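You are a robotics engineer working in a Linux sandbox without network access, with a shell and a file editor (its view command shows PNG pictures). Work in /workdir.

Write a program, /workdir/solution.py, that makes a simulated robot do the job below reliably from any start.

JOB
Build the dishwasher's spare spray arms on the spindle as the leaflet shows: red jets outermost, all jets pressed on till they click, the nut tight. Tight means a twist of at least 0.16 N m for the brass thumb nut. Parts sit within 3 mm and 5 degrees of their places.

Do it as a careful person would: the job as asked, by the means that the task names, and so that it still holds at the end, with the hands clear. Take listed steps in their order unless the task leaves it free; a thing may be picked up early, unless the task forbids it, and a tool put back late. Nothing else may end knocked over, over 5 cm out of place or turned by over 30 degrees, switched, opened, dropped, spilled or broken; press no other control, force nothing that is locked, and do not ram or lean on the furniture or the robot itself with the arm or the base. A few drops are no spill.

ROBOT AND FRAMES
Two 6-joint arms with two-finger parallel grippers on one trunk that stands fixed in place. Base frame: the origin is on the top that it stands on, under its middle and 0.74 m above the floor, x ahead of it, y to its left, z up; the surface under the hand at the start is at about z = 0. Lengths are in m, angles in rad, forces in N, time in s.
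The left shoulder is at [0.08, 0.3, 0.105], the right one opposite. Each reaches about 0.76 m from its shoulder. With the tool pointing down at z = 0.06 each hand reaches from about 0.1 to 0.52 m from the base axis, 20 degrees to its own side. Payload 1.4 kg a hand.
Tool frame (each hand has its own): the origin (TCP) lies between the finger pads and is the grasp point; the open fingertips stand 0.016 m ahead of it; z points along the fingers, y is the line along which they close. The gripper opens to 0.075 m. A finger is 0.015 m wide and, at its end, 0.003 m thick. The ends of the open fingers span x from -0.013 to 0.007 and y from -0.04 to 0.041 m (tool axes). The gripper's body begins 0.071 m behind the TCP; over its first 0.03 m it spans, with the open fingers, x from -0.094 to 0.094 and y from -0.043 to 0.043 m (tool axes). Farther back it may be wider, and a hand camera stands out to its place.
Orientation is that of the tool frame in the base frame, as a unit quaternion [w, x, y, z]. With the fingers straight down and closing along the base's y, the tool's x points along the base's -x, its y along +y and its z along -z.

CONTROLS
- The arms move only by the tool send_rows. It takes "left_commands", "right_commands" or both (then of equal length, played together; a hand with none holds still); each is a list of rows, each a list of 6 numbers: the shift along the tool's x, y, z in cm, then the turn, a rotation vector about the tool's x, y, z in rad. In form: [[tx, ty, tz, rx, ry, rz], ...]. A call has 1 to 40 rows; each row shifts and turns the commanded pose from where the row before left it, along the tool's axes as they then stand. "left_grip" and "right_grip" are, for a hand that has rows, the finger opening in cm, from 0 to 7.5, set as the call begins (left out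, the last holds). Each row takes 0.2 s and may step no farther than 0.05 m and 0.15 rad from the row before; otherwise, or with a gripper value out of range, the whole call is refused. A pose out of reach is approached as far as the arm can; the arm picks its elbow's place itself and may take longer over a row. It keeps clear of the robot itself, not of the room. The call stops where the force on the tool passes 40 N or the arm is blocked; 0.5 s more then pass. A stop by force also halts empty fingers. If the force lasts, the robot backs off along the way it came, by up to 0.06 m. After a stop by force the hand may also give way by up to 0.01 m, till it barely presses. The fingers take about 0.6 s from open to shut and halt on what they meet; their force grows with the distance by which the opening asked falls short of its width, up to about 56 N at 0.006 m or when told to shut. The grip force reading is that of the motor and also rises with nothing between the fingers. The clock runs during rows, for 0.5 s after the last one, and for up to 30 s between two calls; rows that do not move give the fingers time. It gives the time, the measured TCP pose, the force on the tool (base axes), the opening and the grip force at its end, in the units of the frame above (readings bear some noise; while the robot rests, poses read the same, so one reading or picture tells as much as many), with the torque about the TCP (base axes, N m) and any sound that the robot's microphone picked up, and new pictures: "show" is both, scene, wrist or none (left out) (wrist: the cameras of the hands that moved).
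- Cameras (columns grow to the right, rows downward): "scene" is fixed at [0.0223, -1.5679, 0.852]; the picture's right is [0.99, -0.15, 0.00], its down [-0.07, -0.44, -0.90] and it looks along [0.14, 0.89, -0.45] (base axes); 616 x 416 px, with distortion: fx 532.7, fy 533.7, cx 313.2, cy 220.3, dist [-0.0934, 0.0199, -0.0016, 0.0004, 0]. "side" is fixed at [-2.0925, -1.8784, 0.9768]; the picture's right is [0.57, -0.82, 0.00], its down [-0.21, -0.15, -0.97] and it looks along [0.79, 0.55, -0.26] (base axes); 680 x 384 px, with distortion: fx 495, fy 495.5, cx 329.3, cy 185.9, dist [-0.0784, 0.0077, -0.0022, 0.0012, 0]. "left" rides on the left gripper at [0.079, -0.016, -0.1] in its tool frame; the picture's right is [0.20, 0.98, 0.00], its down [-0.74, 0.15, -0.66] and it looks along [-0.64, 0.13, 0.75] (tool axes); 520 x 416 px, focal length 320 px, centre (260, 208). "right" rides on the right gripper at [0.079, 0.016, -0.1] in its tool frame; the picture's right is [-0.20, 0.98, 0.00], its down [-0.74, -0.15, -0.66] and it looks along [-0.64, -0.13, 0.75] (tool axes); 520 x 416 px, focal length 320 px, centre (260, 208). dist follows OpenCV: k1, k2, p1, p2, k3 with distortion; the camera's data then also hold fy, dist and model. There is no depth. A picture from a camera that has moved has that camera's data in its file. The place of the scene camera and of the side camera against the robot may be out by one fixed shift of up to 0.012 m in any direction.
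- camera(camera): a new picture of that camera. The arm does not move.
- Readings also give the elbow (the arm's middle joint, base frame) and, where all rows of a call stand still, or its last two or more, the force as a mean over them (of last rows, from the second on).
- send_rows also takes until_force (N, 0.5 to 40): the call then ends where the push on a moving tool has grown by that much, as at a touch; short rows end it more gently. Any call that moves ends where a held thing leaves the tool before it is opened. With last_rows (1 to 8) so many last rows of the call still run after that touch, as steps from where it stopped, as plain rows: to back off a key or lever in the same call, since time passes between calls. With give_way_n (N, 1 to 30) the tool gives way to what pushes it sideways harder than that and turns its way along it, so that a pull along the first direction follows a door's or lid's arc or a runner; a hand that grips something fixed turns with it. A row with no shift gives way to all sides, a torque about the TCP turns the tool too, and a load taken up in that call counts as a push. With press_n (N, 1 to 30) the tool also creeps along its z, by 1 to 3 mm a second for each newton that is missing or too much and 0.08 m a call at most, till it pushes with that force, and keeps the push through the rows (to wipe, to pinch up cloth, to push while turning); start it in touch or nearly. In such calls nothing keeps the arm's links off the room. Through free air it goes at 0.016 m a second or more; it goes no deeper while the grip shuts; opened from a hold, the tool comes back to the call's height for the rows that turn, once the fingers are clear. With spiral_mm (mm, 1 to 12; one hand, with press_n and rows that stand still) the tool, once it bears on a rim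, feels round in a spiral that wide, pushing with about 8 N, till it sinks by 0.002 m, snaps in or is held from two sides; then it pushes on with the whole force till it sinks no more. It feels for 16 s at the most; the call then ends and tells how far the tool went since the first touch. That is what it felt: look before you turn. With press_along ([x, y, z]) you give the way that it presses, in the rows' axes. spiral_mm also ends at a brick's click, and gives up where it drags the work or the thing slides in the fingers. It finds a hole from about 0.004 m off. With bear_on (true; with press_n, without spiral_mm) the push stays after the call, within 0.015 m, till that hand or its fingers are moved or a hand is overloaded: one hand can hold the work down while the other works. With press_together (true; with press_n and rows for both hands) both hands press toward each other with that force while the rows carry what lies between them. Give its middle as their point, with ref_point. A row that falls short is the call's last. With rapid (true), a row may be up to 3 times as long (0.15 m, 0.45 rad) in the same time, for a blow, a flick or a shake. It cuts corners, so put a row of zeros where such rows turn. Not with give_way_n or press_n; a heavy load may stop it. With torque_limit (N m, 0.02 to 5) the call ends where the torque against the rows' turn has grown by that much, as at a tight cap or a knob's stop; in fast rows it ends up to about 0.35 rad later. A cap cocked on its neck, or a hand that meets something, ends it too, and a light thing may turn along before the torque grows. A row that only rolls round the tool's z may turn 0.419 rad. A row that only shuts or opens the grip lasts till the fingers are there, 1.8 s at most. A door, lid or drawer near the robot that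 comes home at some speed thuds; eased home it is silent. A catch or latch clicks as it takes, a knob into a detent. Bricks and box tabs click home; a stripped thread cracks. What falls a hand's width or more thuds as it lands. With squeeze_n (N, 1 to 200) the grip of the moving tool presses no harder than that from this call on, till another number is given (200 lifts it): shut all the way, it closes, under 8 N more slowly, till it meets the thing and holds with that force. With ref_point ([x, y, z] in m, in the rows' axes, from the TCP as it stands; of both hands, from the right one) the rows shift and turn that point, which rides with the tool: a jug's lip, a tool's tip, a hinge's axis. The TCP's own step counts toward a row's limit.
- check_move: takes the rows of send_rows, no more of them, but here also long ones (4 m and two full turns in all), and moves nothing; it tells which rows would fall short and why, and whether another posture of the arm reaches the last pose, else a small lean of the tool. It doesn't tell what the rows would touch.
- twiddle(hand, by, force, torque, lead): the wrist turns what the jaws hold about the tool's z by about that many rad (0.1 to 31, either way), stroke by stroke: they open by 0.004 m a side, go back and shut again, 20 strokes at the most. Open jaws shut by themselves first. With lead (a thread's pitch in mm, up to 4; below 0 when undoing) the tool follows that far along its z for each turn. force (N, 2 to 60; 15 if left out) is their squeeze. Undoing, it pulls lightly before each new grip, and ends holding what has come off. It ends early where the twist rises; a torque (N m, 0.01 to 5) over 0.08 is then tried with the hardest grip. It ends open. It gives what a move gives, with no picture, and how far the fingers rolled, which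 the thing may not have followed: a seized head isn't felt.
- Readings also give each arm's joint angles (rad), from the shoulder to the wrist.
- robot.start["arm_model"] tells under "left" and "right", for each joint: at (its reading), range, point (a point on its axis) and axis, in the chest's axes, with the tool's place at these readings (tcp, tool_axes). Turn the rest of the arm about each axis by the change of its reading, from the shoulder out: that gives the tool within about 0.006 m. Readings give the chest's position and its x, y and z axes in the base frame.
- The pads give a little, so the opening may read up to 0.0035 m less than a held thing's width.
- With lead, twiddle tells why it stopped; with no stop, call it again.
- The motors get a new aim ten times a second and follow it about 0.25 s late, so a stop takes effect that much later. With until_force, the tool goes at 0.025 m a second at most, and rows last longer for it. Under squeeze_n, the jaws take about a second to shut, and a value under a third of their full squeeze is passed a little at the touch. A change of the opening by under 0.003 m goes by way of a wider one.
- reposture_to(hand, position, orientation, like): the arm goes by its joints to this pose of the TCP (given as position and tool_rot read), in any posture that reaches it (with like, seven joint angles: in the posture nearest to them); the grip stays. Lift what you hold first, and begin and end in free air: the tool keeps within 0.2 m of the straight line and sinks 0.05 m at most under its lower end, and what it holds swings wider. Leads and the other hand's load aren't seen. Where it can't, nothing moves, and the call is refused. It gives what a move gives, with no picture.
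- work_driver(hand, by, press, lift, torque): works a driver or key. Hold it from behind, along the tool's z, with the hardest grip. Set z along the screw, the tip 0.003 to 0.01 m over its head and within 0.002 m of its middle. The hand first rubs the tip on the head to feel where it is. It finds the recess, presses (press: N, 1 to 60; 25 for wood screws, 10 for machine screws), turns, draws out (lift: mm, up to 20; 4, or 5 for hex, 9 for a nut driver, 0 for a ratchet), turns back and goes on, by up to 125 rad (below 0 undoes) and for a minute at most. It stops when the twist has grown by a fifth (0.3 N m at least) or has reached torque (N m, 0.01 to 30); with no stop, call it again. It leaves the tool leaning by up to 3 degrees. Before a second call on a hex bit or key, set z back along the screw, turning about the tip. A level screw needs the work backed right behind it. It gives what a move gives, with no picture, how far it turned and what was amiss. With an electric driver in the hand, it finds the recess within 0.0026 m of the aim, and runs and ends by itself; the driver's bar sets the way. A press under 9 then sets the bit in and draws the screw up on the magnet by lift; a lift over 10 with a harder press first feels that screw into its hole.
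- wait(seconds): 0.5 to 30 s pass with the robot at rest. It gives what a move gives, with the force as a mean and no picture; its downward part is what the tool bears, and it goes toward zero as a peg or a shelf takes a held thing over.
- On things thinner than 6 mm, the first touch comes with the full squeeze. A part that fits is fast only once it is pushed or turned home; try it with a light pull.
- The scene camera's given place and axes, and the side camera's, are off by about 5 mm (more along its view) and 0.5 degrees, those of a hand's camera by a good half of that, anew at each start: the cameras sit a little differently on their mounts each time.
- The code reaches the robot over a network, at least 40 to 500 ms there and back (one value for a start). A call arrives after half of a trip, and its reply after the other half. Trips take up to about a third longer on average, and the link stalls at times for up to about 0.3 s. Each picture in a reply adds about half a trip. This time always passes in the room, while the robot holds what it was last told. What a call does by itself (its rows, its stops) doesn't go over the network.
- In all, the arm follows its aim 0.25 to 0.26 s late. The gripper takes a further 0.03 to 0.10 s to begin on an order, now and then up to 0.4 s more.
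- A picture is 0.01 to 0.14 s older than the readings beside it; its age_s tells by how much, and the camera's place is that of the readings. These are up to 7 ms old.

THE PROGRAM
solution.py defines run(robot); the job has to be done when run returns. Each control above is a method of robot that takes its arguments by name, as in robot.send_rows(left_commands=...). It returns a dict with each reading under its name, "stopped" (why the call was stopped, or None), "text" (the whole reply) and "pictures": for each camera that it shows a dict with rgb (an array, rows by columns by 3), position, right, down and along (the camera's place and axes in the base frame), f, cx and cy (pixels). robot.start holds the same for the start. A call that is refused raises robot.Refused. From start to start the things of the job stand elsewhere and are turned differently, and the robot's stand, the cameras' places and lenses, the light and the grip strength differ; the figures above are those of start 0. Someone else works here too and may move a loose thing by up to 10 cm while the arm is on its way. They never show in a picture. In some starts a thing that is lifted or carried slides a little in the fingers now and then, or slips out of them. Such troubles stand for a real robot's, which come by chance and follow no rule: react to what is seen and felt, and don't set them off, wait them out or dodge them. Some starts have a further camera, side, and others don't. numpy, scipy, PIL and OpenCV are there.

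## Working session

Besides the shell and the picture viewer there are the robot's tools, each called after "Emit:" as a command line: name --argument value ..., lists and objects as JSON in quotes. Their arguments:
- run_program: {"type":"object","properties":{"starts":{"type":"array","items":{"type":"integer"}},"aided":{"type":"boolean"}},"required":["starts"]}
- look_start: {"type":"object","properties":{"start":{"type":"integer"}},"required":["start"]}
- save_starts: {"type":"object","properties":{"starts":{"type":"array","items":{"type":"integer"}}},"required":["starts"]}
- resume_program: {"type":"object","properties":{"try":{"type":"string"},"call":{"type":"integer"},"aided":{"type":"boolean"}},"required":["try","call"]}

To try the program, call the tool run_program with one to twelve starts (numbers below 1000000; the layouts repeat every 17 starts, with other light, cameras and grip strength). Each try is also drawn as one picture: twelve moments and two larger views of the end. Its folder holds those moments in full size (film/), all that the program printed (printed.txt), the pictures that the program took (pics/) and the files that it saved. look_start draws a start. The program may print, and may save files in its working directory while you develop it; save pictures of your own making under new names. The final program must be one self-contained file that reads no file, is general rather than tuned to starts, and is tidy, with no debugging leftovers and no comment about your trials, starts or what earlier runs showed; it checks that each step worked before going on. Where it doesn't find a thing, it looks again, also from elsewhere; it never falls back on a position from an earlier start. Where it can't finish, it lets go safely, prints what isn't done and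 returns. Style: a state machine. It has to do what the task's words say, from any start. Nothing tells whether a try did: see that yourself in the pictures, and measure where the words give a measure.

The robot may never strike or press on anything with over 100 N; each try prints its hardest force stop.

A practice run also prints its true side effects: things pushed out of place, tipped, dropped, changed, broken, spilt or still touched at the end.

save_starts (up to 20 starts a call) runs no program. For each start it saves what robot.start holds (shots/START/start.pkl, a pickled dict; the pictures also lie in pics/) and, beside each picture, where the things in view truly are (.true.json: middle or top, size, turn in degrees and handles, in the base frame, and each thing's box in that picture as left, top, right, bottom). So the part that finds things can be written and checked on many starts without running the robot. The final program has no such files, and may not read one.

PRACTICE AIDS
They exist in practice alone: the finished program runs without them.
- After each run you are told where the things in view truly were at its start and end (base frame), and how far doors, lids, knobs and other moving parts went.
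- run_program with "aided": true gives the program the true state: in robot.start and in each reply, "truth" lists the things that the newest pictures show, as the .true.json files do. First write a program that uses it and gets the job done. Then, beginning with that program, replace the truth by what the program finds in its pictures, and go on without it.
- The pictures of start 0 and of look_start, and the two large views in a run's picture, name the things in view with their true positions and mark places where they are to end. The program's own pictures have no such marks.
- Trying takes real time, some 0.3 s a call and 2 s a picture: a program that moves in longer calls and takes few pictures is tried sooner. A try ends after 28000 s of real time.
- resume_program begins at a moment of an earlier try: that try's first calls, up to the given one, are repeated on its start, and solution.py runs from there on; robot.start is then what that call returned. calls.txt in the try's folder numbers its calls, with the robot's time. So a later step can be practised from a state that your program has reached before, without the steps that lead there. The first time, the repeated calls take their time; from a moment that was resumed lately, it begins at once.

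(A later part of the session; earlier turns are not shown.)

```bash
cd /workdir && cat src/e_bench.py
```

```text
# ---------------------------------------------------------------------------- the map of the bench

# The work place, measured from the spindle: the leaflet on its easel, the wall, and the
# stretch of bench between the neighbouring kits.
LEAFLET_FOOT, LEAFLET_HALF_WIDTH, LEAFLET_HEIGHT, LEAFLET_LEAN = 0.149, 0.213, 0.27, np.radians(29)
WALL = 0.355
OWN_STRETCH = (-0.535, 0.385)
# Their room, as blocks that are open to the back: front, right, left, height and lean of the front.
NEIGHBOURS = ((-0.18, 0.395, 9, 0.07, 0), (-0.14, 0.57, 9, 0.14, 0), (0.149, 0.51, 9, 0.27, LEAFLET_LEAN),
              (-0.3, -9, -0.56, 0.12, 0), (0.06, -9, -0.58, 0.27, LEAFLET_LEAN))
BENCH_GRID = np.array(list(product(np.arange(-0.36, 0.34, 0.02), np.arange(-0.52, 0.38, 0.02), [0.015])))
MAT_GRID = np.stack(np.meshgrid(np.arange(-125, 126), np.arange(-225, 226), 0, indexing="ij"), -1)[:, :, 0] * 0.002
PIXELS = 320                     # about the focal length: turns bearings into pixels


@dataclass(eq=False)
class Sighting:
    """The middle of a thing's top (or a point `lift` above it) in one picture."""
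    kind: Kind
    hand: Hand
    joints: np.ndarray
    bearing: np.ndarray
    quality: float
    yaw: float = 0.0
    lift: float = 0.0

    @classmethod
    def of(cls, shot, kind, pixel, quality, yaw=0.0, lift=0.0):
        return cls(kind, shot.hand, shot.joints, (pixel - shot.centre) / shot.focal, quality, yaw, lift)

    def at_height(self, z):
        place, axes = self.hand.camera(self.joints)
        ray = axes @ [*self.bearing, 1]
        return place + ray * (z - place[2]) / min(ray[2], -1e-3)


@dataclass(eq=False)
class Thing:
    """A loose part, or the spindle."""
    kind: Kind
    top: np.ndarray
    yaw: float = 0.0
    sightings: list = field(default_factory=list)
    misses: int = 0

    @property
    def foot(self):
        return self.top - self.kind.height * UP

    @property
    def present(self):
        return self.misses < min(2, len(self.sightings))

    @property
    def score(self):
        return sum(sighting.quality for sighting in self.sightings)

    def seen_in(self, joints):
        return any(sighting.joints is joints for sighting in self.sightings)

    def strike_off(self):
        self.misses = np.inf


def part_corners(kind, foot, axes):
    """Points on a part's outside; `axes` has its bar's direction first and its axis last."""
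    rim = kind.radius * level(np.linspace(0, 2 * np.pi, 12, endpoint=False))
    points = [rim, rim + kind.height * UP]
    if kind.is_arm:
        length = np.linspace(-kind.half_length, kind.half_length, 25)
        points.append(list(product(length, (-kind.half_width, kind.half_width), (0, kind.height))))
    return foot + np.concatenate(points) @ axes.T


class Bench:
    """Where everything is. Each picture also refines the calibration of the hand that took it."""

    def __init__(self, hands):
        self.hands = hands
        self.things = []
        self.fingertips = {}
        self.spindle = None
        self.mat = None
        self.stack = []          # the kinds that are on the spindle, from the lowest
        self.yaws = {}           # of the arms on the spindle
        self.jets = {}           # (arm, nipple): the kind of jet that is on it
        self.arms_seen = []      # the arms on the spindle that the last picture showed
        self.unseen = np.ones(len(BENCH_GRID))

    # -- what is known

    def axis(self, z):
        return np.array([*self.spindle.top[:2], z])

    def nipple(self, arm, distance, yaw=None):
        """The top of a nipple of an arm on the spindle."""
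        return self.axis(arm.seat + arm.height) + distance * level(self.yaws[arm] if yaw is None else yaw)

    def loose(self, kind=None):
        """The loose parts, the surest first. Of two that overlap, only the surer one counts."""
        kept = []
        for thing in sorted((t for t in self.things if t.present), key=lambda t: (t.misses, -t.score)):
            if all(np.linalg.norm((thing.top - t.top)[:2]) > (0.025 if thing.kind is t.kind else
                                                              0.7 * (thing.kind.radius + t.kind.radius)) for t in kept):
                kept.append(thing)
        return [t for t in kept if t.kind is not SPINDLE and kind in (None, t.kind)]

    def missing(self, kind):
        """How many of this kind are still to be built in."""
        return kind.count - (self.stack + list(self.jets.values())).count(kind)

    def astray(self, arm):
        """The turn that would bring an arm on the spindle to the leaflet's direction."""
        return wrap(WANTED_YAW[arm] - self.yaws[arm], np.pi)

    def foreseen(self, kind):
        """The bench as it should be when this kind's turn has come."""
        later = copy(self)
        earlier = PARTS[:PARTS.index(kind)]
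        later.things = [thing for thing in self.things if thing.kind not in earlier]
        later.stack = [k for k in earlier if not k.is_jet]
        later.yaws = {k: self.yaws[k] + self.astray(k) if k in self.yaws else WANTED_YAW[k] for k in earlier if k.is_arm}
        later.jets = {**self.jets, **{place: k for k in earlier if k.is_jet for place in JET_PLACES[k]}}
        return later

    def inside_mat(self, point):
        """How far this point lies within the mat, and the way across the nearest edge."""
        gaps = np.r_[point[:2] - self.mat[0], self.mat[1] - point[:2]]
        return gaps.min(), gaps.argmin() * np.pi / 2

    def support(self, thing):
        """The height that a thing's foot should have where it lies, and the doubt of that."""
        if thing.kind is SPINDLE:
            return MAT, 0.0002
        if self.mat is None:
            return 0.002, 0.002
        if thing.kind.is_arm:
            ends = [self.inside_mat(thing.top + side * thing.kind.half_length * level(thing.yaw))[0] for side in (-1, 0, 1)]
            lies_on, lies_off = ends[1] > 0.004, max(ends) < -0.02
        else:
            inside = self.inside_mat(thing.top)[0]
            lies_on, lies_off = inside > 0.003, inside < -thing.kind.radius - 0.003
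        return (MAT, 0.0003) if lies_on else (0.0, 0.0003) if lies_off else (0.002, 0.0012)

    # -- taking in pictures

    def detect(self, shot, held=None):
        """All sightings in one picture. It is left masked by what hides the bench."""
        shot.prepare()
        if held is not None:
            shot.hide(held)
        kinds, found = [RING, WIDE, BUSH, THIN, NUT], []
        if self.spindle is None:
            kinds.append(SPINDLE)
        else:
            found += self.sight_spindle(shot)
            self.track_arms(shot)
            self.hide_fixed(shot)
            kinds = [kind for kind in kinds if kind not in self.stack]
        seeds = [(t.kind, t.top) for t in self.things if t.present and t.kind in kinds and shot.sees(shot.project(t.top))]
        for kind, top, _ in round_candidates(shot, kinds):
            if not any(k is kind and np.linalg.norm(shot.project(top) - shot.project(t)) < 3 for k, t in seeds):
                seeds.append((kind, top))
        fits = [(kind, find_round(shot, kind, top, 0.003)) for kind, top in seeds]
        taken = []
        for kind, (pixel, quality, yaw) in sorted(((k, f) for k, f in fits if f), key=lambda fit: -fit[1][1]):
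            if all(np.linalg.norm(pixel - other) > 10 for other in taken):
                taken.append(pixel)
                found.append(Sighting.of(shot, kind, pixel, quality, yaw))
        return found + [Sighting.of(shot, kind, pixel, 0.8) for kind, pixel, _ in find_jets(shot)]

    def sight_spindle(self, shot):
        """The spindle, by its base or by the uppermost part on it."""
        sections = list(SPINDLE_SECTIONS[:2]) + [(k.radius, k.seat, k.seat + k.height) for k in self.stack]
        points, tangents = outline(shot, self.axis(0), sections + [(0.0067, sections[-1][2], 0.099)])
        low, high = (0.0, 0.03) if not self.stack else (sections[-1][1] + 0.004, sections[-1][2] + 1e-4)
        chosen = (points[:, 2] > low) & (points[:, 2] < high)
        anchor = self.axis(0.012 if not self.stack else high)
        fitted, quality = trace(shot, points[chosen], tangents[chosen], anchor, 0.004, 0.02)
        if quality < 0.55 or shot.steepness(anchor) < 0.4:
            return []
        return [Sighting.of(shot, SPINDLE, shot.project(fitted), quality, lift=anchor[2] - self.spindle.top[2])]

    def track_arms(self, shot):
        """The arms turn freely on the spindle, so every picture of them tells their yaw anew."""
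        self.arms_seen = []
        for arm, yaw in self.yaws.items():
            top = self.axis(arm.seat + arm.height)
            for span, needed in ((10, 0.45), (90, 0.6)):
                found, score = bar_yaw(shot, arm, top, yaw + np.radians(np.arange(-span, span, span / 90 + 0.2)))
                others = [abs(wrap(found - y, np.pi)) for k, y in self.yaws.items() if k is not arm]
                if score > needed and abs(found - yaw) < np.radians(span - 1) and (span == 10 or min(others, default=1) > 0.3):
                    self.yaws[arm] = found
                    self.arms_seen.append(arm)
                    break

    def hide_fixed(self, shot):
        across, up = np.meshgrid(np.linspace(-1, 1, 9) * LEAFLET_HALF_WIDTH, np.linspace(0, LEAFLET_HEIGHT, 9))
        shot.hide(self.axis(0) + np.stack([LEAFLET_FOOT + up * np.tan(LEAFLET_LEAN), across, up], -1).reshape(-1, 3))
        sections = list(SPINDLE_SECTIONS[1:]) + [(k.radius, k.seat, k.seat + k.height) for k in self.stack]
        for radius, low, high in sections:
            shot.hide(np.vstack([circle(self.axis(z), radius + 0.001, count=12)[0] for z in (low, high)]))
        for arm, yaw in self.yaws.items():
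            corners = product(np.linspace(-1, 1, 13) * arm.half_length, np.array([-1, 1]) * (arm.half_width + 0.005),
                              (arm.seat, arm.seat + arm.height + 0.008))
            shot.hide(self.axis(0) + np.array(list(corners)) @ rotation(yaw * UP).T)

    def note(self, sighting, gate):
        """Books a sighting with the nearest thing of its kind, or as a new thing."""
        if sighting.kind is SPINDLE and self.spindle is not None:
            self.spindle.sightings.append(sighting)
            return
        top = sighting.at_height(sighting.kind.height + 0.002)
        if self.spindle is not None:
            x, y, _ = top - self.spindle.top
            if x > WALL or not OWN_STRETCH[0] < y < OWN_STRETCH[1]:
                return
        near = [(np.linalg.norm(sighting.at_height(t.top[2]) - t.top), t) for t in self.things
                if t.kind is sighting.kind and t.misses < np.inf and not t.seen_in(sighting.joints)]
        distance, thing = min(near, key=lambda pair: pair[0], default=(np.inf, None))
        if distance > gate:
            thing = Thing(sighting.kind, top)
            self.things.append(thing)
        thing.sightings.append(sighting)
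        thing.misses = 0
        thing.top[:2] += (sighting.at_height(thing.top[2]) - thing.top)[:2] / len(thing.sightings)
        yaws = np.array([s.yaw for s in thing.sightings[-9:]])
        thing.yaw = yaws[::-1][np.abs(wrap(yaws[::-1, None] - yaws, np.pi)).sum(1).argmin()]

    def observe(self, shot, held=None, adjust=True):
        """Books what a picture shows, and what it should have shown but doesn't."""
        for sighting in self.detect(shot, held):
            self.note(sighting, 0.006)
        for thing in self.loose():
            if shot.shows(circle(thing.top, thing.kind.radius + 0.01)[0]).all() and not thing.seen_in(shot.joints):
                thing.misses += 1
        self.unseen[shot.shows(self.axis(0) + BENCH_GRID)] *= 0.2
        if adjust:
            self.adjust(2)

    def survey(self, shots):
        """Builds the map from the first pictures. True if they show the spindle."""
        for hand in self.hands:
            self.fingertips[hand] = find_fingertips([s for s in shots if s.hand is hand])
            if self.fingertips[hand] is not None:
                self.fingertips[hand] = (self.fingertips[hand] - shots[0].centre) / shots[0].focal
        self.things, sightings = [], []
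        for shot in shots:
            sightings += self.detect(shot)
            shot.forget()
        for gate, with_jets in ((0.09, False), (0.04, False), (0.02, True), (0.012, True), (0.008, True)):
            self.things = []
            for sighting in sorted(sightings, key=lambda s: -s.quality):
                if with_jets or not sighting.kind.is_jet:
                    self.note(sighting, gate)
            self.adjust(5, looseness=gate / 0.006)
        self.spindle = max((t for t in self.things if t.kind is SPINDLE), key=lambda t: t.score, default=None)
        if self.spindle is None or len(self.spindle.sightings) < 3:
            self.spindle = None
            return False
        self.things, self.spindle.sightings = [self.spindle], []
        votes = 0
        for shot in shots:
            self.observe(shot, adjust=False)
            votes = votes + self.mat_votes(shot)
            shot.forget()
        self.fit_mat(votes)
        self.adjust(4)
        return True

    def mat_votes(self, shot):
        points = self.axis(MAT) + MAT_GRID
        pixels = shot.project(points)
        return (shot.sees(pixels) & (shot.steepness(points) > 0.6)) * np.where(is_mat(sample(shot.rgb, pixels)), 3, -1)

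    def fit_mat(self, votes):
        """The mat's edges: going out from the spindle, where the votes for its colour end."""
        edges = []
        for profile in (votes[:, 75:-75].sum(1), votes[75:-75].sum(0)):
            middle = len(profile) // 2
            edges.append([-np.cumsum(profile[middle::-1]).argmax() - 0.5, np.cumsum(profile[middle:]).argmax() + 0.5])
        self.mat = self.spindle.top[:2] + 0.002 * np.array(edges).T

    # -- least squares over all sightings

    def hand_misfit(self, hand, error, joints, points, bearings):
        """How badly a calibration explains a hand's sightings (in pixels), its fingertips and its first pose."""
        place, axes = hand.camera(joints, error)
        local = np.einsum("ni,nij->nj", points - place, axes)
        misfit = PIXELS * (local[:, :2] / local[:, 2:] - bearings)
        home = hand.chain.home
        priors = [error / ERROR_SPREAD, (hand.pose(home + hand.bending(home), error)[0] - hand.chain.tcp) / 0.003]
        if self.fingertips.get(hand) is not None:
            mount, turn = hand.camera_in_tool(error)
            tips = (FINGERTIPS - mount) @ turn
            priors.append(2 * PIXELS * (tips[:, :2] / tips[:, 2:] - self.fingertips[hand]).ravel())
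        slopes = PIXELS * (axes[:, :, :2].swapaxes(1, 2) - local[:, :2, None] / local[:, 2:, None] * axes[:, None, :, 2])
        return misfit, np.concatenate(priors), slopes / local[:, 2:, None]

    def adjust(self, rounds, looseness=1.0):
        """Fits both hands' calibrations and all things' places to all sightings."""
        things, size = [t for t in self.things if t.sightings], len(ERROR_SPREAD)
        first = size * len(self.hands)
        for _ in range(rounds):
            normal, right = np.diag(np.r_[np.zeros(first), np.full(3 * len(things), 100.0)]), np.zeros(first + 3 * len(things))
            for i, thing in enumerate(things):
                height, doubt = self.support(thing)
                normal[first + 3 * i + 2, first + 3 * i + 2] += doubt ** -2
                right[first + 3 * i + 2] += (height - thing.foot[2]) * doubt ** -2
            for h, hand in enumerate(self.hands):
                own = [(i, s) for i, thing in enumerate(things) for s in thing.sightings if s.hand is hand]
                data = (np.reshape([s.joints for _, s in own], (-1, 6)),
                        np.reshape([things[i].top + s.lift * UP for i, s in own], (-1, 3)),
                        np.reshape([s.bearing for _, s in own], (-1, 2)))
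                misfit, priors, slopes = self.hand_misfit(hand, hand.error, *data)
                spread = looseness * np.array([0.6 if s.kind.is_jet else 1.0 for _, s in own])[:, None]
                weight = 1 / np.sqrt(spread ** 2 + 0.3 * (misfit ** 2).sum(1, keepdims=True))
                values = np.r_[(misfit * weight).ravel(), priors]
                matrix = np.zeros((len(values), len(right)))
                for j, nudge in enumerate(1e-6 * np.eye(size)):
                    other, other_priors, _ = self.hand_misfit(hand, hand.error + nudge, *data)
                    matrix[:, size * h + j] = 1e6 * (np.r_[(other * weight).ravel(), other_priors] - values)
                for n, (i, _) in enumerate(own):
                    matrix[2 * n:2 * n + 2, first + 3 * i:first + 3 * i + 3] = slopes[n] * weight[n]
                normal += matrix.T @ matrix
                right -= matrix.T @ values
            step = np.linalg.solve(normal, right)
            for h, hand in enumerate(self.hands):
                hand.error = hand.error + step[size * h:size * (h + 1)]
            for thing, shift in zip(things, step[first:].reshape(-1, 3)):
                thing.top = thing.top + shift
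```

```bash
cd /workdir && cat src/f_plan.py
```

```text
# ---------------------------------------------------------------------------- keeping clear

class Body:
    """A hand, and the part in it, as balls."""
    WRIST = np.array([(-0.105, 0, -0.165), (-0.044, 0, -0.19), (-0.044, 0, -0.24)])   # tool frame, at no roll

    def __init__(self, hand, opening, hold=None):
        x, z, thickness = polyline(FINGER, np.array([0.007, 0.007, 1])).T
        balls = [np.c_[x, side * (opening / 2 + share * thickness), z, 0 * x] for side in (-1, 1) for share in (0, 1)]
        balls.append(list(product(np.linspace(-0.082, -0.006, 6), np.linspace(-0.03, 0.03, 4), [-0.084], [0.014])))
        camera = hand.mount[0] - 0.015 * hand.mount[1][:, 2]
        balls.append(np.insert(np.linspace([-0.01, 0, -0.12], camera, 9), 3, 0.009, axis=1))
        balls.append([(*camera, 0.021), (-0.044, 0, -0.11, 0.036), (-0.044, 0, -0.15, 0.036)])
        if hold is not None:
            balls.append(np.insert(hold.corners(), 3, 0.003, axis=1))
        balls = np.concatenate(balls)
        self.hand, self.centres, self.sizes = hand, balls[:, :3], np.r_[balls[:, 3], [0.043] * len(self.WRIST)]

    def at(self, joints):
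        pieces = []
        for centres, angles in ((self.centres, joints), (self.WRIST, joints * [1, 1, 1, 1, 1, 0])):
            position, axes = self.hand.planned(angles)
            pieces.append(position[..., None, :] + centres @ axes.swapaxes(-1, -2))
        return np.concatenate(pieces, -2), self.sizes


class Obstacles:
    """All that a hand may hit, taken as solid down to the bench; so the way straight up is always free."""

    def __init__(self, bench, hand, without=None, yaws=None):
        self.prisms = []
        for thing in bench.loose():
            if thing is not without:
                self.add_part(thing.kind, thing.top, thing.yaw)
        self.add(bench.axis(0.009), 0.045)
        self.add(bench.axis(0.029), 0.021)
        self.add(bench.axis(SPINDLE_TIP), 0.0067)
        for kind in bench.stack:
            if kind is without:
                continue
            yaw = (yaws or bench.yaws).get(kind, 0.0)
            self.add_part(kind, bench.axis(kind.seat + kind.height), yaw)
            for (arm, distance), jet in bench.jets.items():
                if arm is kind:
                    self.add(bench.nipple(arm, distance, yaw) + (jet.height - NIPPLE) * UP, jet.radius)
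        self.add((0, 0, 0.08), 0.05)
        self.add((-0.01, 0, 0.8), 0.03)
        for other in bench.hands:
            x, y, _ = other.chain.shoulder
            self.add((x, y, 0.012), 0.04, (0, 0.075))
            self.add((x, y, 0.16 if other is hand else 0.5), 0.05 if other is hand else 0.08)
        self.prisms = np.array(self.prisms, np.float32)
        self.origin = bench.axis(0)
        self.blocks = [(LEAFLET_FOOT, -LEAFLET_HALF_WIDTH, LEAFLET_HALF_WIDTH, LEAFLET_HEIGHT, LEAFLET_LEAN),
                       (WALL, -9, 9, 9, 0), *NEIGHBOURS]

    def add(self, top, radius, half=(0, 0)):
        """An upright prism: all within `radius` of the line from top - half to top + half."""
        self.prisms.append((*top, radius, *half[:2]))

    def add_part(self, kind, top, yaw):
        self.add(top, kind.radius)
        if kind.is_arm:
            self.add(top - NIPPLE * UP, kind.half_width, (kind.half_length - kind.half_width / 2) * level(yaw))
            self.add(top, 0.004, kind.nipples[-1] * level(yaw))

    @staticmethod
    def outside(*gaps):
        """The distance to a corner, from the distances beyond its faces."""
        return np.sqrt(sum(np.maximum(gap, 0) ** 2 for gap in gaps)) + np.minimum(np.maximum.reduce(gaps), 0)

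    def clearance(self, centres, sizes, floor=False, lift=0.0):
        """For each set of balls, how near they come to anything, up to 0.05 m."""
        x, y, z = np.ascontiguousarray(np.moveaxis(centres + lift * UP, -1, 0), np.float32)
        sizes = np.float32(sizes)
        low, high = ([extreme(a + sign * (sizes + 0.05), initial=-sign * 9) for a in (x, y, z)]
                     for extreme, sign in ((np.min, -1), (np.max, 1)))
        nearest = z - MAT if floor else np.full_like(z, 9)
        for px, py, top, radius, hx, hy in self.prisms:
            if top > low[2] and low[0] < px + abs(hx) + radius and px - abs(hx) - radius < high[0] \
                    and low[1] < py + abs(hy) + radius and py - abs(hy) - radius < high[1]:
                dx, dy = x - px, y - py
                share = np.clip((dx * hx + dy * hy) / (hx * hx + hy * hy + np.float32(1e-12)), -1, 1)
                dx, dy = dx - share * hx, dy - share * hy
                nearest = np.minimum(nearest, self.outside(np.sqrt(dx * dx + dy * dy) - radius, z - top))
        x, y = x - np.float32(self.origin[0]), y - np.float32(self.origin[1])
        for front, right, left, height, lean in self.blocks:
            before = (front - x) * float(np.cos(lean)) + z * float(np.sin(lean))
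            nearest = np.minimum(nearest, self.outside(before, np.maximum(right - y, y - left), z - height))
        return np.minimum((nearest - sizes).min(-1), 0.05)


def column(body, obstacles, position, axes, seed=None):
    """Postures from a pose straight up, till the hand is well clear or can go no higher."""
    joints, room = body.hand.solve(position + np.arange(13)[:, None] * 0.01 * UP, np.broadcast_to(axes, (13, 3, 3)), seed)
    enough = (obstacles.clearance(*body.at(joints), floor=True) > 0.03)[:-1] | (room[1:] < 0.03)
    return joints[:np.append(enough, True).argmax() + 1]


def route(body, obstacles, start, end):
    """Corners of a clear way between two postures, by way of raised ones. None if there is none."""
    chain = body.hand.chain

    def raised(joints):
        steps = [amount * np.array([0, *way, 0, 0]) for amount in (0.12, 0.25, 0.4, 0.6)
                 for way in ((-1, 0, 0), (-1, 0, 1), (-1, 0.7, 0), (0, -1, 1))]
        return [joints] + [np.clip(joints + step, chain.low + 0.05, chain.high - 0.05) for step in steps]

    def gaps(path):
        return obstacles.clearance(*body.at(path), floor=True)

    def cost(a, b, least):
        clear = gaps(polyline([a, b], 0.035))
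        crowding = np.sum(np.maximum(0.03 - clear, 0) ** 2) / 0.02 ** 2
        return np.linalg.norm(b - a) + crowding if clear.min() > least else np.inf

    lows = [min(0.006, gaps(joints) - 0.002) for joints in (start, end)]
    outs, ins = ([(cost(joints, via, least), via) for via in raised(joints)] for joints, least in zip((start, end), lows))
    best, way = np.inf, None
    pairs = [(first + second, np.linalg.norm(a - b), a, b) for first, a in outs for second, b in ins]
    for ends, length, a, b in sorted(pairs, key=lambda pair: pair[0] + pair[1]):
        if ends + length > best - 0.05 or ends == np.inf:
            break
        total = ends + cost(a, b, min(lows))
        if total < best:
            best, way = total, [start, a, b, end]
    return way


# ---------------------------------------------------------------------------- choosing grasps

GRASP_POINT = np.array([0.0, 0.0, 0.014])     # near the fingers' ends; it goes on the part's axis
TILTS = (0.0, 0.15, 0.3, 0.45, 0.6, 0.72)
YAWS = np.radians(np.arange(0, 360, 15))
STROKE = 6                                    # of the nut, in steps of YAWS
HOVER = 0.04
ROOMY, SNUG = 0.014, 0.008                    # how much wider than a part the fingers open


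@dataclass(eq=False)
class Hold:
    """How a part sits in a hand: its foot and its axes in the tool frame."""
    kind: Kind
    foot: np.ndarray
    axes: np.ndarray
    tilt: float

    @classmethod
    def planned(cls, kind, tilt, skew=0.0, higher=0.0, outward=0.0):
        tool = tool_axes(skew, tilt)
        height = kind.grip + higher + 0.007 * abs(np.sin(tilt)) + 0.002 * np.cos(tilt)
        return cls(kind, GRASP_POINT - np.array([outward, 0, height]) @ tool, tool.T, tilt)

    @property
    def tilt_cost(self):
        return 0.8 * self.tilt ** 2 + 4 * max(self.tilt - 0.55, 0)

    def tool_pose(self, foot, yaw):
        """Where the tool has to be for the part to stand upright there."""
        axes = rotation(np.multiply.outer(yaw, UP)) @ self.axes.T
        return foot - axes @ self.foot, axes

    def corners(self):
        return part_corners(self.kind, self.foot, self.axes)


@dataclass(eq=False)
class Goal:
    """Where a part's foot is to go, and from how far above it is lowered."""
    foot: np.ndarray
    hover: float
    yaw: float = None        # wanted of an arm
    nipple: tuple = None     # (arm, distance) for a jet
    aside: bool = False      # only put down on the mat


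@dataclass(eq=False)
class Plan:
    cost: float
    hand: Hand
    thing: Thing
    goal: Goal
    hold: Hold
    opening: float
    pick_yaw: float
    place_yaw: float


def goals_for(bench, kind):
    if kind.is_jet:
        return [Goal(bench.nipple(*place) - NIPPLE * UP, NIPPLE + 0.014, nipple=place)
                for place in JET_PLACES[kind] if place not in bench.jets]
    return [Goal(bench.axis(kind.seat), SPINDLE_TIP + 0.013 - kind.seat, WANTED_YAW.get(kind))]


def postures(hand, holds, foot, yaws, hover):
    """For each hold at each yaw: the joints, and a cost that is infinite where the hand can't be there and above."""
    position, axes = (np.array(part) for part in zip(*(hold.tool_pose(foot, yaws) for hold in holds)))
    joints, costs = np.zeros(position.shape[:2] + (6,)), np.full(position.shape[:2], np.inf)
    away = position - hand.chain.shoulder
    distance = np.linalg.norm(away[..., :2], axis=-1)
    near = (distance < 0.68) & (np.abs(wrap(heading_of(axes) - np.arctan2(away[..., 1], away[..., 0]))) < 2.3)
    if near.any():
        both, room = hand.solve(np.stack([position[near], position[near] + hover * UP]), np.stack([axes[near]] * 2))
        joints[near], room = both[0], room.min(0)
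        strain = 0.04 * both[0, :, 5] ** 2 + 8 * np.maximum(distance[near] - 0.4, 0) ** 2 + 20 * np.maximum(0.17 - distance[near], 0)
        costs[near] = np.where(room > 0.035, 0.02 / np.maximum(room, 0.035) + strain, np.inf)
    return joints, costs


def with_crowding(joints, costs, body, obstacles, lift=0.0):
    """These costs, raised where the hand comes near something and infinite where it would touch."""
    costs, reached = costs.copy(), costs < np.inf
    clear = obstacles.clearance(*body.at(joints[reached]), lift=lift)
    costs[reached] += np.where(clear > 0.0025, (0.008 / np.maximum(clear, 0.0025)) ** 2, np.inf)
    return costs


def grasps(kind):
    return list(product(TILTS, (-0.4, -0.2, 0.0, 0.2, 0.4) if kind.is_arm else (0.0,)))


class Picks:
    """The ways in which one hand could pick one thing up."""

    def __init__(self, bench, hand, thing):
        self.bench, self.hand, self.thing = bench, hand, thing
        kind, self.yaws = thing.kind, YAWS
        inside, across_edge = bench.inside_mat(thing.top)
        if kind.is_arm:
            self.yaws = thing.yaw + np.array([0, np.pi])
        elif -kind.radius - 0.001 < inside < 0.001:     # it leans on the mat's edge; the pads set it upright
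            self.yaws = across_edge + np.pi / 2 + np.add.outer([0, np.pi], [-0.25, 0, 0.25]).ravel()
        higher = max(0.0, MAT - thing.foot[2]) if inside > -kind.radius - 0.015 else 0.0
        self.styles = [(0.0, higher, ROOMY), (1.0, higher, SNUG)]
        if not kind.is_jet and kind is not RING:
            self.styles.append((1.0, 0.011 - kind.grip, ROOMY))
        self.holds = {higher: [Hold.planned(kind, tilt, skew, higher) for tilt, skew in grasps(kind)]
                      for _, higher, _ in self.styles}
        self.postures = {higher: postures(hand, holds, thing.foot, self.yaws, HOVER) for higher, holds in self.holds.items()}

    def hidden(self, joints, obstacles):
        """Whether something stands between the thing and the camera, while the hand is above it."""
        camera = self.hand.camera(joints)[0] + HOVER * UP
        line = self.thing.top + np.linspace(0.1, 0.9, 17)[:, None] * (camera - self.thing.top)[..., None, :]
        return obstacles.clearance(line, 0.008) < 0

    def options(self, arm_yaws=None):
        """For each grasp the best way: its cost, the hold, the opening and the yaw."""
        thing, obstacles = self.thing, Obstacles(self.bench, self.hand, self.thing, arm_yaws)
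        covered = obstacles.clearance(part_corners(thing.kind, thing.foot, rotation(thing.yaw * UP)), 0.006, lift=0.036) < 0
        options = []
        for extra, higher, gap in self.styles:
            opening = 2 * thing.kind.radius + gap
            costs = with_crowding(*self.postures[higher], Body(self.hand, opening), obstacles) + (np.inf if covered else extra)
            costs = costs + 2 * self.hidden(self.postures[higher][0], obstacles)
            options.append([(row.min() + hold.tilt_cost, hold, opening, self.yaws[row.argmin()])
                            for row, hold in zip(costs, self.holds[higher])])
        return [min(styles, key=lambda option: option[0]) for styles in zip(*options)]


def place_options(bench, hand, holds, goal, without=None):
    """For each hold: the cost of bringing the part to a goal so, and the best yaw."""
    kind = holds[0].kind
    yaws = YAWS + (goal.yaw or 0.0)
    costs = with_crowding(*postures(hand, holds, goal.foot, yaws, goal.hover), Body(hand, 2 * kind.radius + ROOMY),
                          Obstacles(bench, hand, without), 0.0 if goal.aside else 0.008)
    if goal.yaw is not None:
        astray = np.abs(wrap(YAWS, np.pi))
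        costs = costs + np.where(astray < 0.01, 0, np.inf if goal.aside else 3 + 2 * astray)
    if kind is NUT and not goal.aside:
        costs = np.max([np.roll(costs, step, axis=1) for step in range(STROKE + 1)], axis=0)
    return [(row.min(), yaws[row.argmin()]) for row in costs]


def carries(bench, things, goals):
    """The best plan for each thing to each goal, by one hand; its cost is infinite if there is none."""
    holds = [Hold.planned(things[0].kind, tilt, skew) for tilt, skew in grasps(things[0].kind)]
    plans = {}
    for hand in bench.hands:
        picks = {thing: Picks(bench, hand, thing).options() for thing in things}
        for goal in goals:
            places = place_options(bench, hand, holds, goal, things[0] if len(things) == 1 else None)
            for thing in things:
                options = [Plan(first + second, hand, thing, goal, *pick, place_yaw)
                           for (first, *pick), (second, place_yaw) in zip(picks[thing], places)]
                plans[thing, goal] = min(options + [plans.get((thing, goal), options[0])], key=lambda plan: plan.cost)
    return plans


def plan_fitting(bench, things, goals):
    """The first carry of the best pairing of things with goals."""
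    plans = carries(bench, things, goals)
    count = min(len(things), len(goals))
    pairings = [[plans[pair] for pair in zip(chosen, order)]
                for chosen in combinations(things, count) for order in permutations(goals, count)]
    return min(min(pairings, key=lambda pairing: sum(min(plan.cost, 30) for plan in pairing)), key=lambda plan: plan.cost)


def free_spots(bench, kind, without=None):
    """Goals on the mat with room around them, now and when the kind's turn comes; the handiest first."""
    xs, ys = (np.arange(low + 0.025, high - 0.025, 0.025) for low, high in bench.mat.T)
    spots = np.array(list(product(xs, ys, [MAT])))
    yaw = np.pi / 2 if kind.is_arm else 0.0
    corners = part_corners(kind, spots[:, None], rotation(yaw * UP))
    room = np.min([Obstacles(state, bench.hands[0], without).clearance(corners, 0.0)
                   for state in (bench, bench.foreseen(kind))], axis=0)
    reach = np.array([np.linalg.norm((spots - hand.chain.shoulder)[:, :2], axis=1) for hand in bench.hands])
    crowded = np.maximum(0.13 - np.linalg.norm(spots - bench.axis(MAT), axis=1), 0)
    goals = []
    for i in np.argsort(np.maximum(reach.max(0), 0.45) + np.maximum(reach.min(0), 0.36) + 2 * crowded - 5 * room):
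        if room[i] > 0.015 and all(np.linalg.norm(spots[i] - goal.foot) > 0.04 for goal in goals):
            goals.append(Goal(spots[i], HOVER, yaw if kind.is_arm else None, aside=True))
    return goals


def plan_relay(bench, thing, nipple=None):
    """A carry to a spot from which a hand can take the thing on to its place, when its turn comes."""
    later = bench.foreseen(thing.kind)
    later.things = [other for other in later.things if other is not thing]
    goals = [goal for goal in goals_for(later, thing.kind) if nipple in (None, goal.nipple)]
    best = None
    for spot in free_spots(bench, thing.kind, thing)[:8]:
        first = carries(bench, [thing], [spot])[thing, spot]
        if first.cost < np.inf:
            there = Thing(thing.kind, spot.foot + thing.kind.height * UP, spot.yaw or 0.0)
            second = min(plan.cost for plan in carries(later, [there], goals).values())
            first.cost += second
            if best is None or first.cost < best.cost:
                best = first
            if second < 1.3:
                break
    return best if best is not None and best.cost < np.inf else None


def plan_turn(bench, arm, angle):
    """A hand and a hold for turning an arm on the spindle between loosely closed fingers."""
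    places = (np.array(arm.nipples[1:]) + arm.nipples[:-1]) / 2
    holds = [Hold.planned(arm, tilt, skew, outward=outward)
             for tilt in TILTS for skew in (0.0, np.pi) for outward in places if outward]
    yaws = bench.yaws[arm] + np.linspace(0, angle, 5)
    options = []
    for hand in bench.hands:
        costs = with_crowding(*postures(hand, holds, bench.axis(arm.seat), yaws, 0.03),
                              Body(hand, 2 * arm.half_width + ROOMY), Obstacles(bench, hand, arm))
        options += [(row.max() + hold.tilt_cost, hand, hold) for row, hold in zip(costs, holds)]
    cost, hand, hold = min(options, key=lambda option: option[0])
    return (hand, hold) if cost < np.inf else None


def plan_unblocking(bench, things):
    """Turns of the arms on the spindle that let a hand get at one of these things, or None."""
    angles = np.radians([0, 20, -20, 40, -40, 65, -65, 90])
    picks = [Picks(bench, hand, thing) for hand in bench.hands for thing in things]
    best, least = None, np.inf
    for turns in sorted(product(angles, repeat=len(bench.yaws)), key=lambda t: np.abs(t).sum() + np.count_nonzero(t))[1:]:
        effort = 2 * (np.abs(turns).sum() + np.count_nonzero(turns))
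        if effort > least:
            break
        yaws = {arm: yaw + turn for (arm, yaw), turn in zip(bench.yaws.items(), turns)}
        cost = effort + min(option[0] for ways in picks for option in ways.options(yaws))
        if cost < least:
            best, least = yaws, cost
    return best


def plan_view(bench, window, points, weights, used):
    """The clear posture, not among the used ones, whose picture should show the most of these points."""
    low, high = [-1.6, -0.6, 0.5, 0.6, 1.1, -1.9], [1.6, 1.2, 2.2, 1.45, 2.0, 1.9]
    joints = np.random.default_rng(len(used)).uniform(low, high, (1500, 6))
    options = []
    for hand in bench.hands:
        place, axes = hand.camera(joints)
        handy = np.flatnonzero((axes[:, 2, 2] < -0.55) & (place[:, 2] > 0.17) & (place[:, 2] < 0.36))
        gains = [weights @ replace(window[hand], place=place[i], axes=axes[i]).shows(points) for i in handy]
        best = handy[np.argsort(gains)[::-1][:60]]
        obstacles = Obstacles(bench, hand)
        for i in best[obstacles.clearance(*Body(hand, OPEN).at(joints[best]), floor=True) > 0.035][:10]:
            shown = np.flatnonzero(replace(window[hand], place=place[i], axes=axes[i]).shows(points))
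            lines = points[shown, None] + np.linspace(0.12, 0.8, 12)[:, None] * (place[i] - points[shown, None])
            options.append((weights[shown] @ (obstacles.clearance(lines, 0.0) > 0), hand, joints[i]))
    return max(options, key=lambda option: option[0])[1:] if options else None
```

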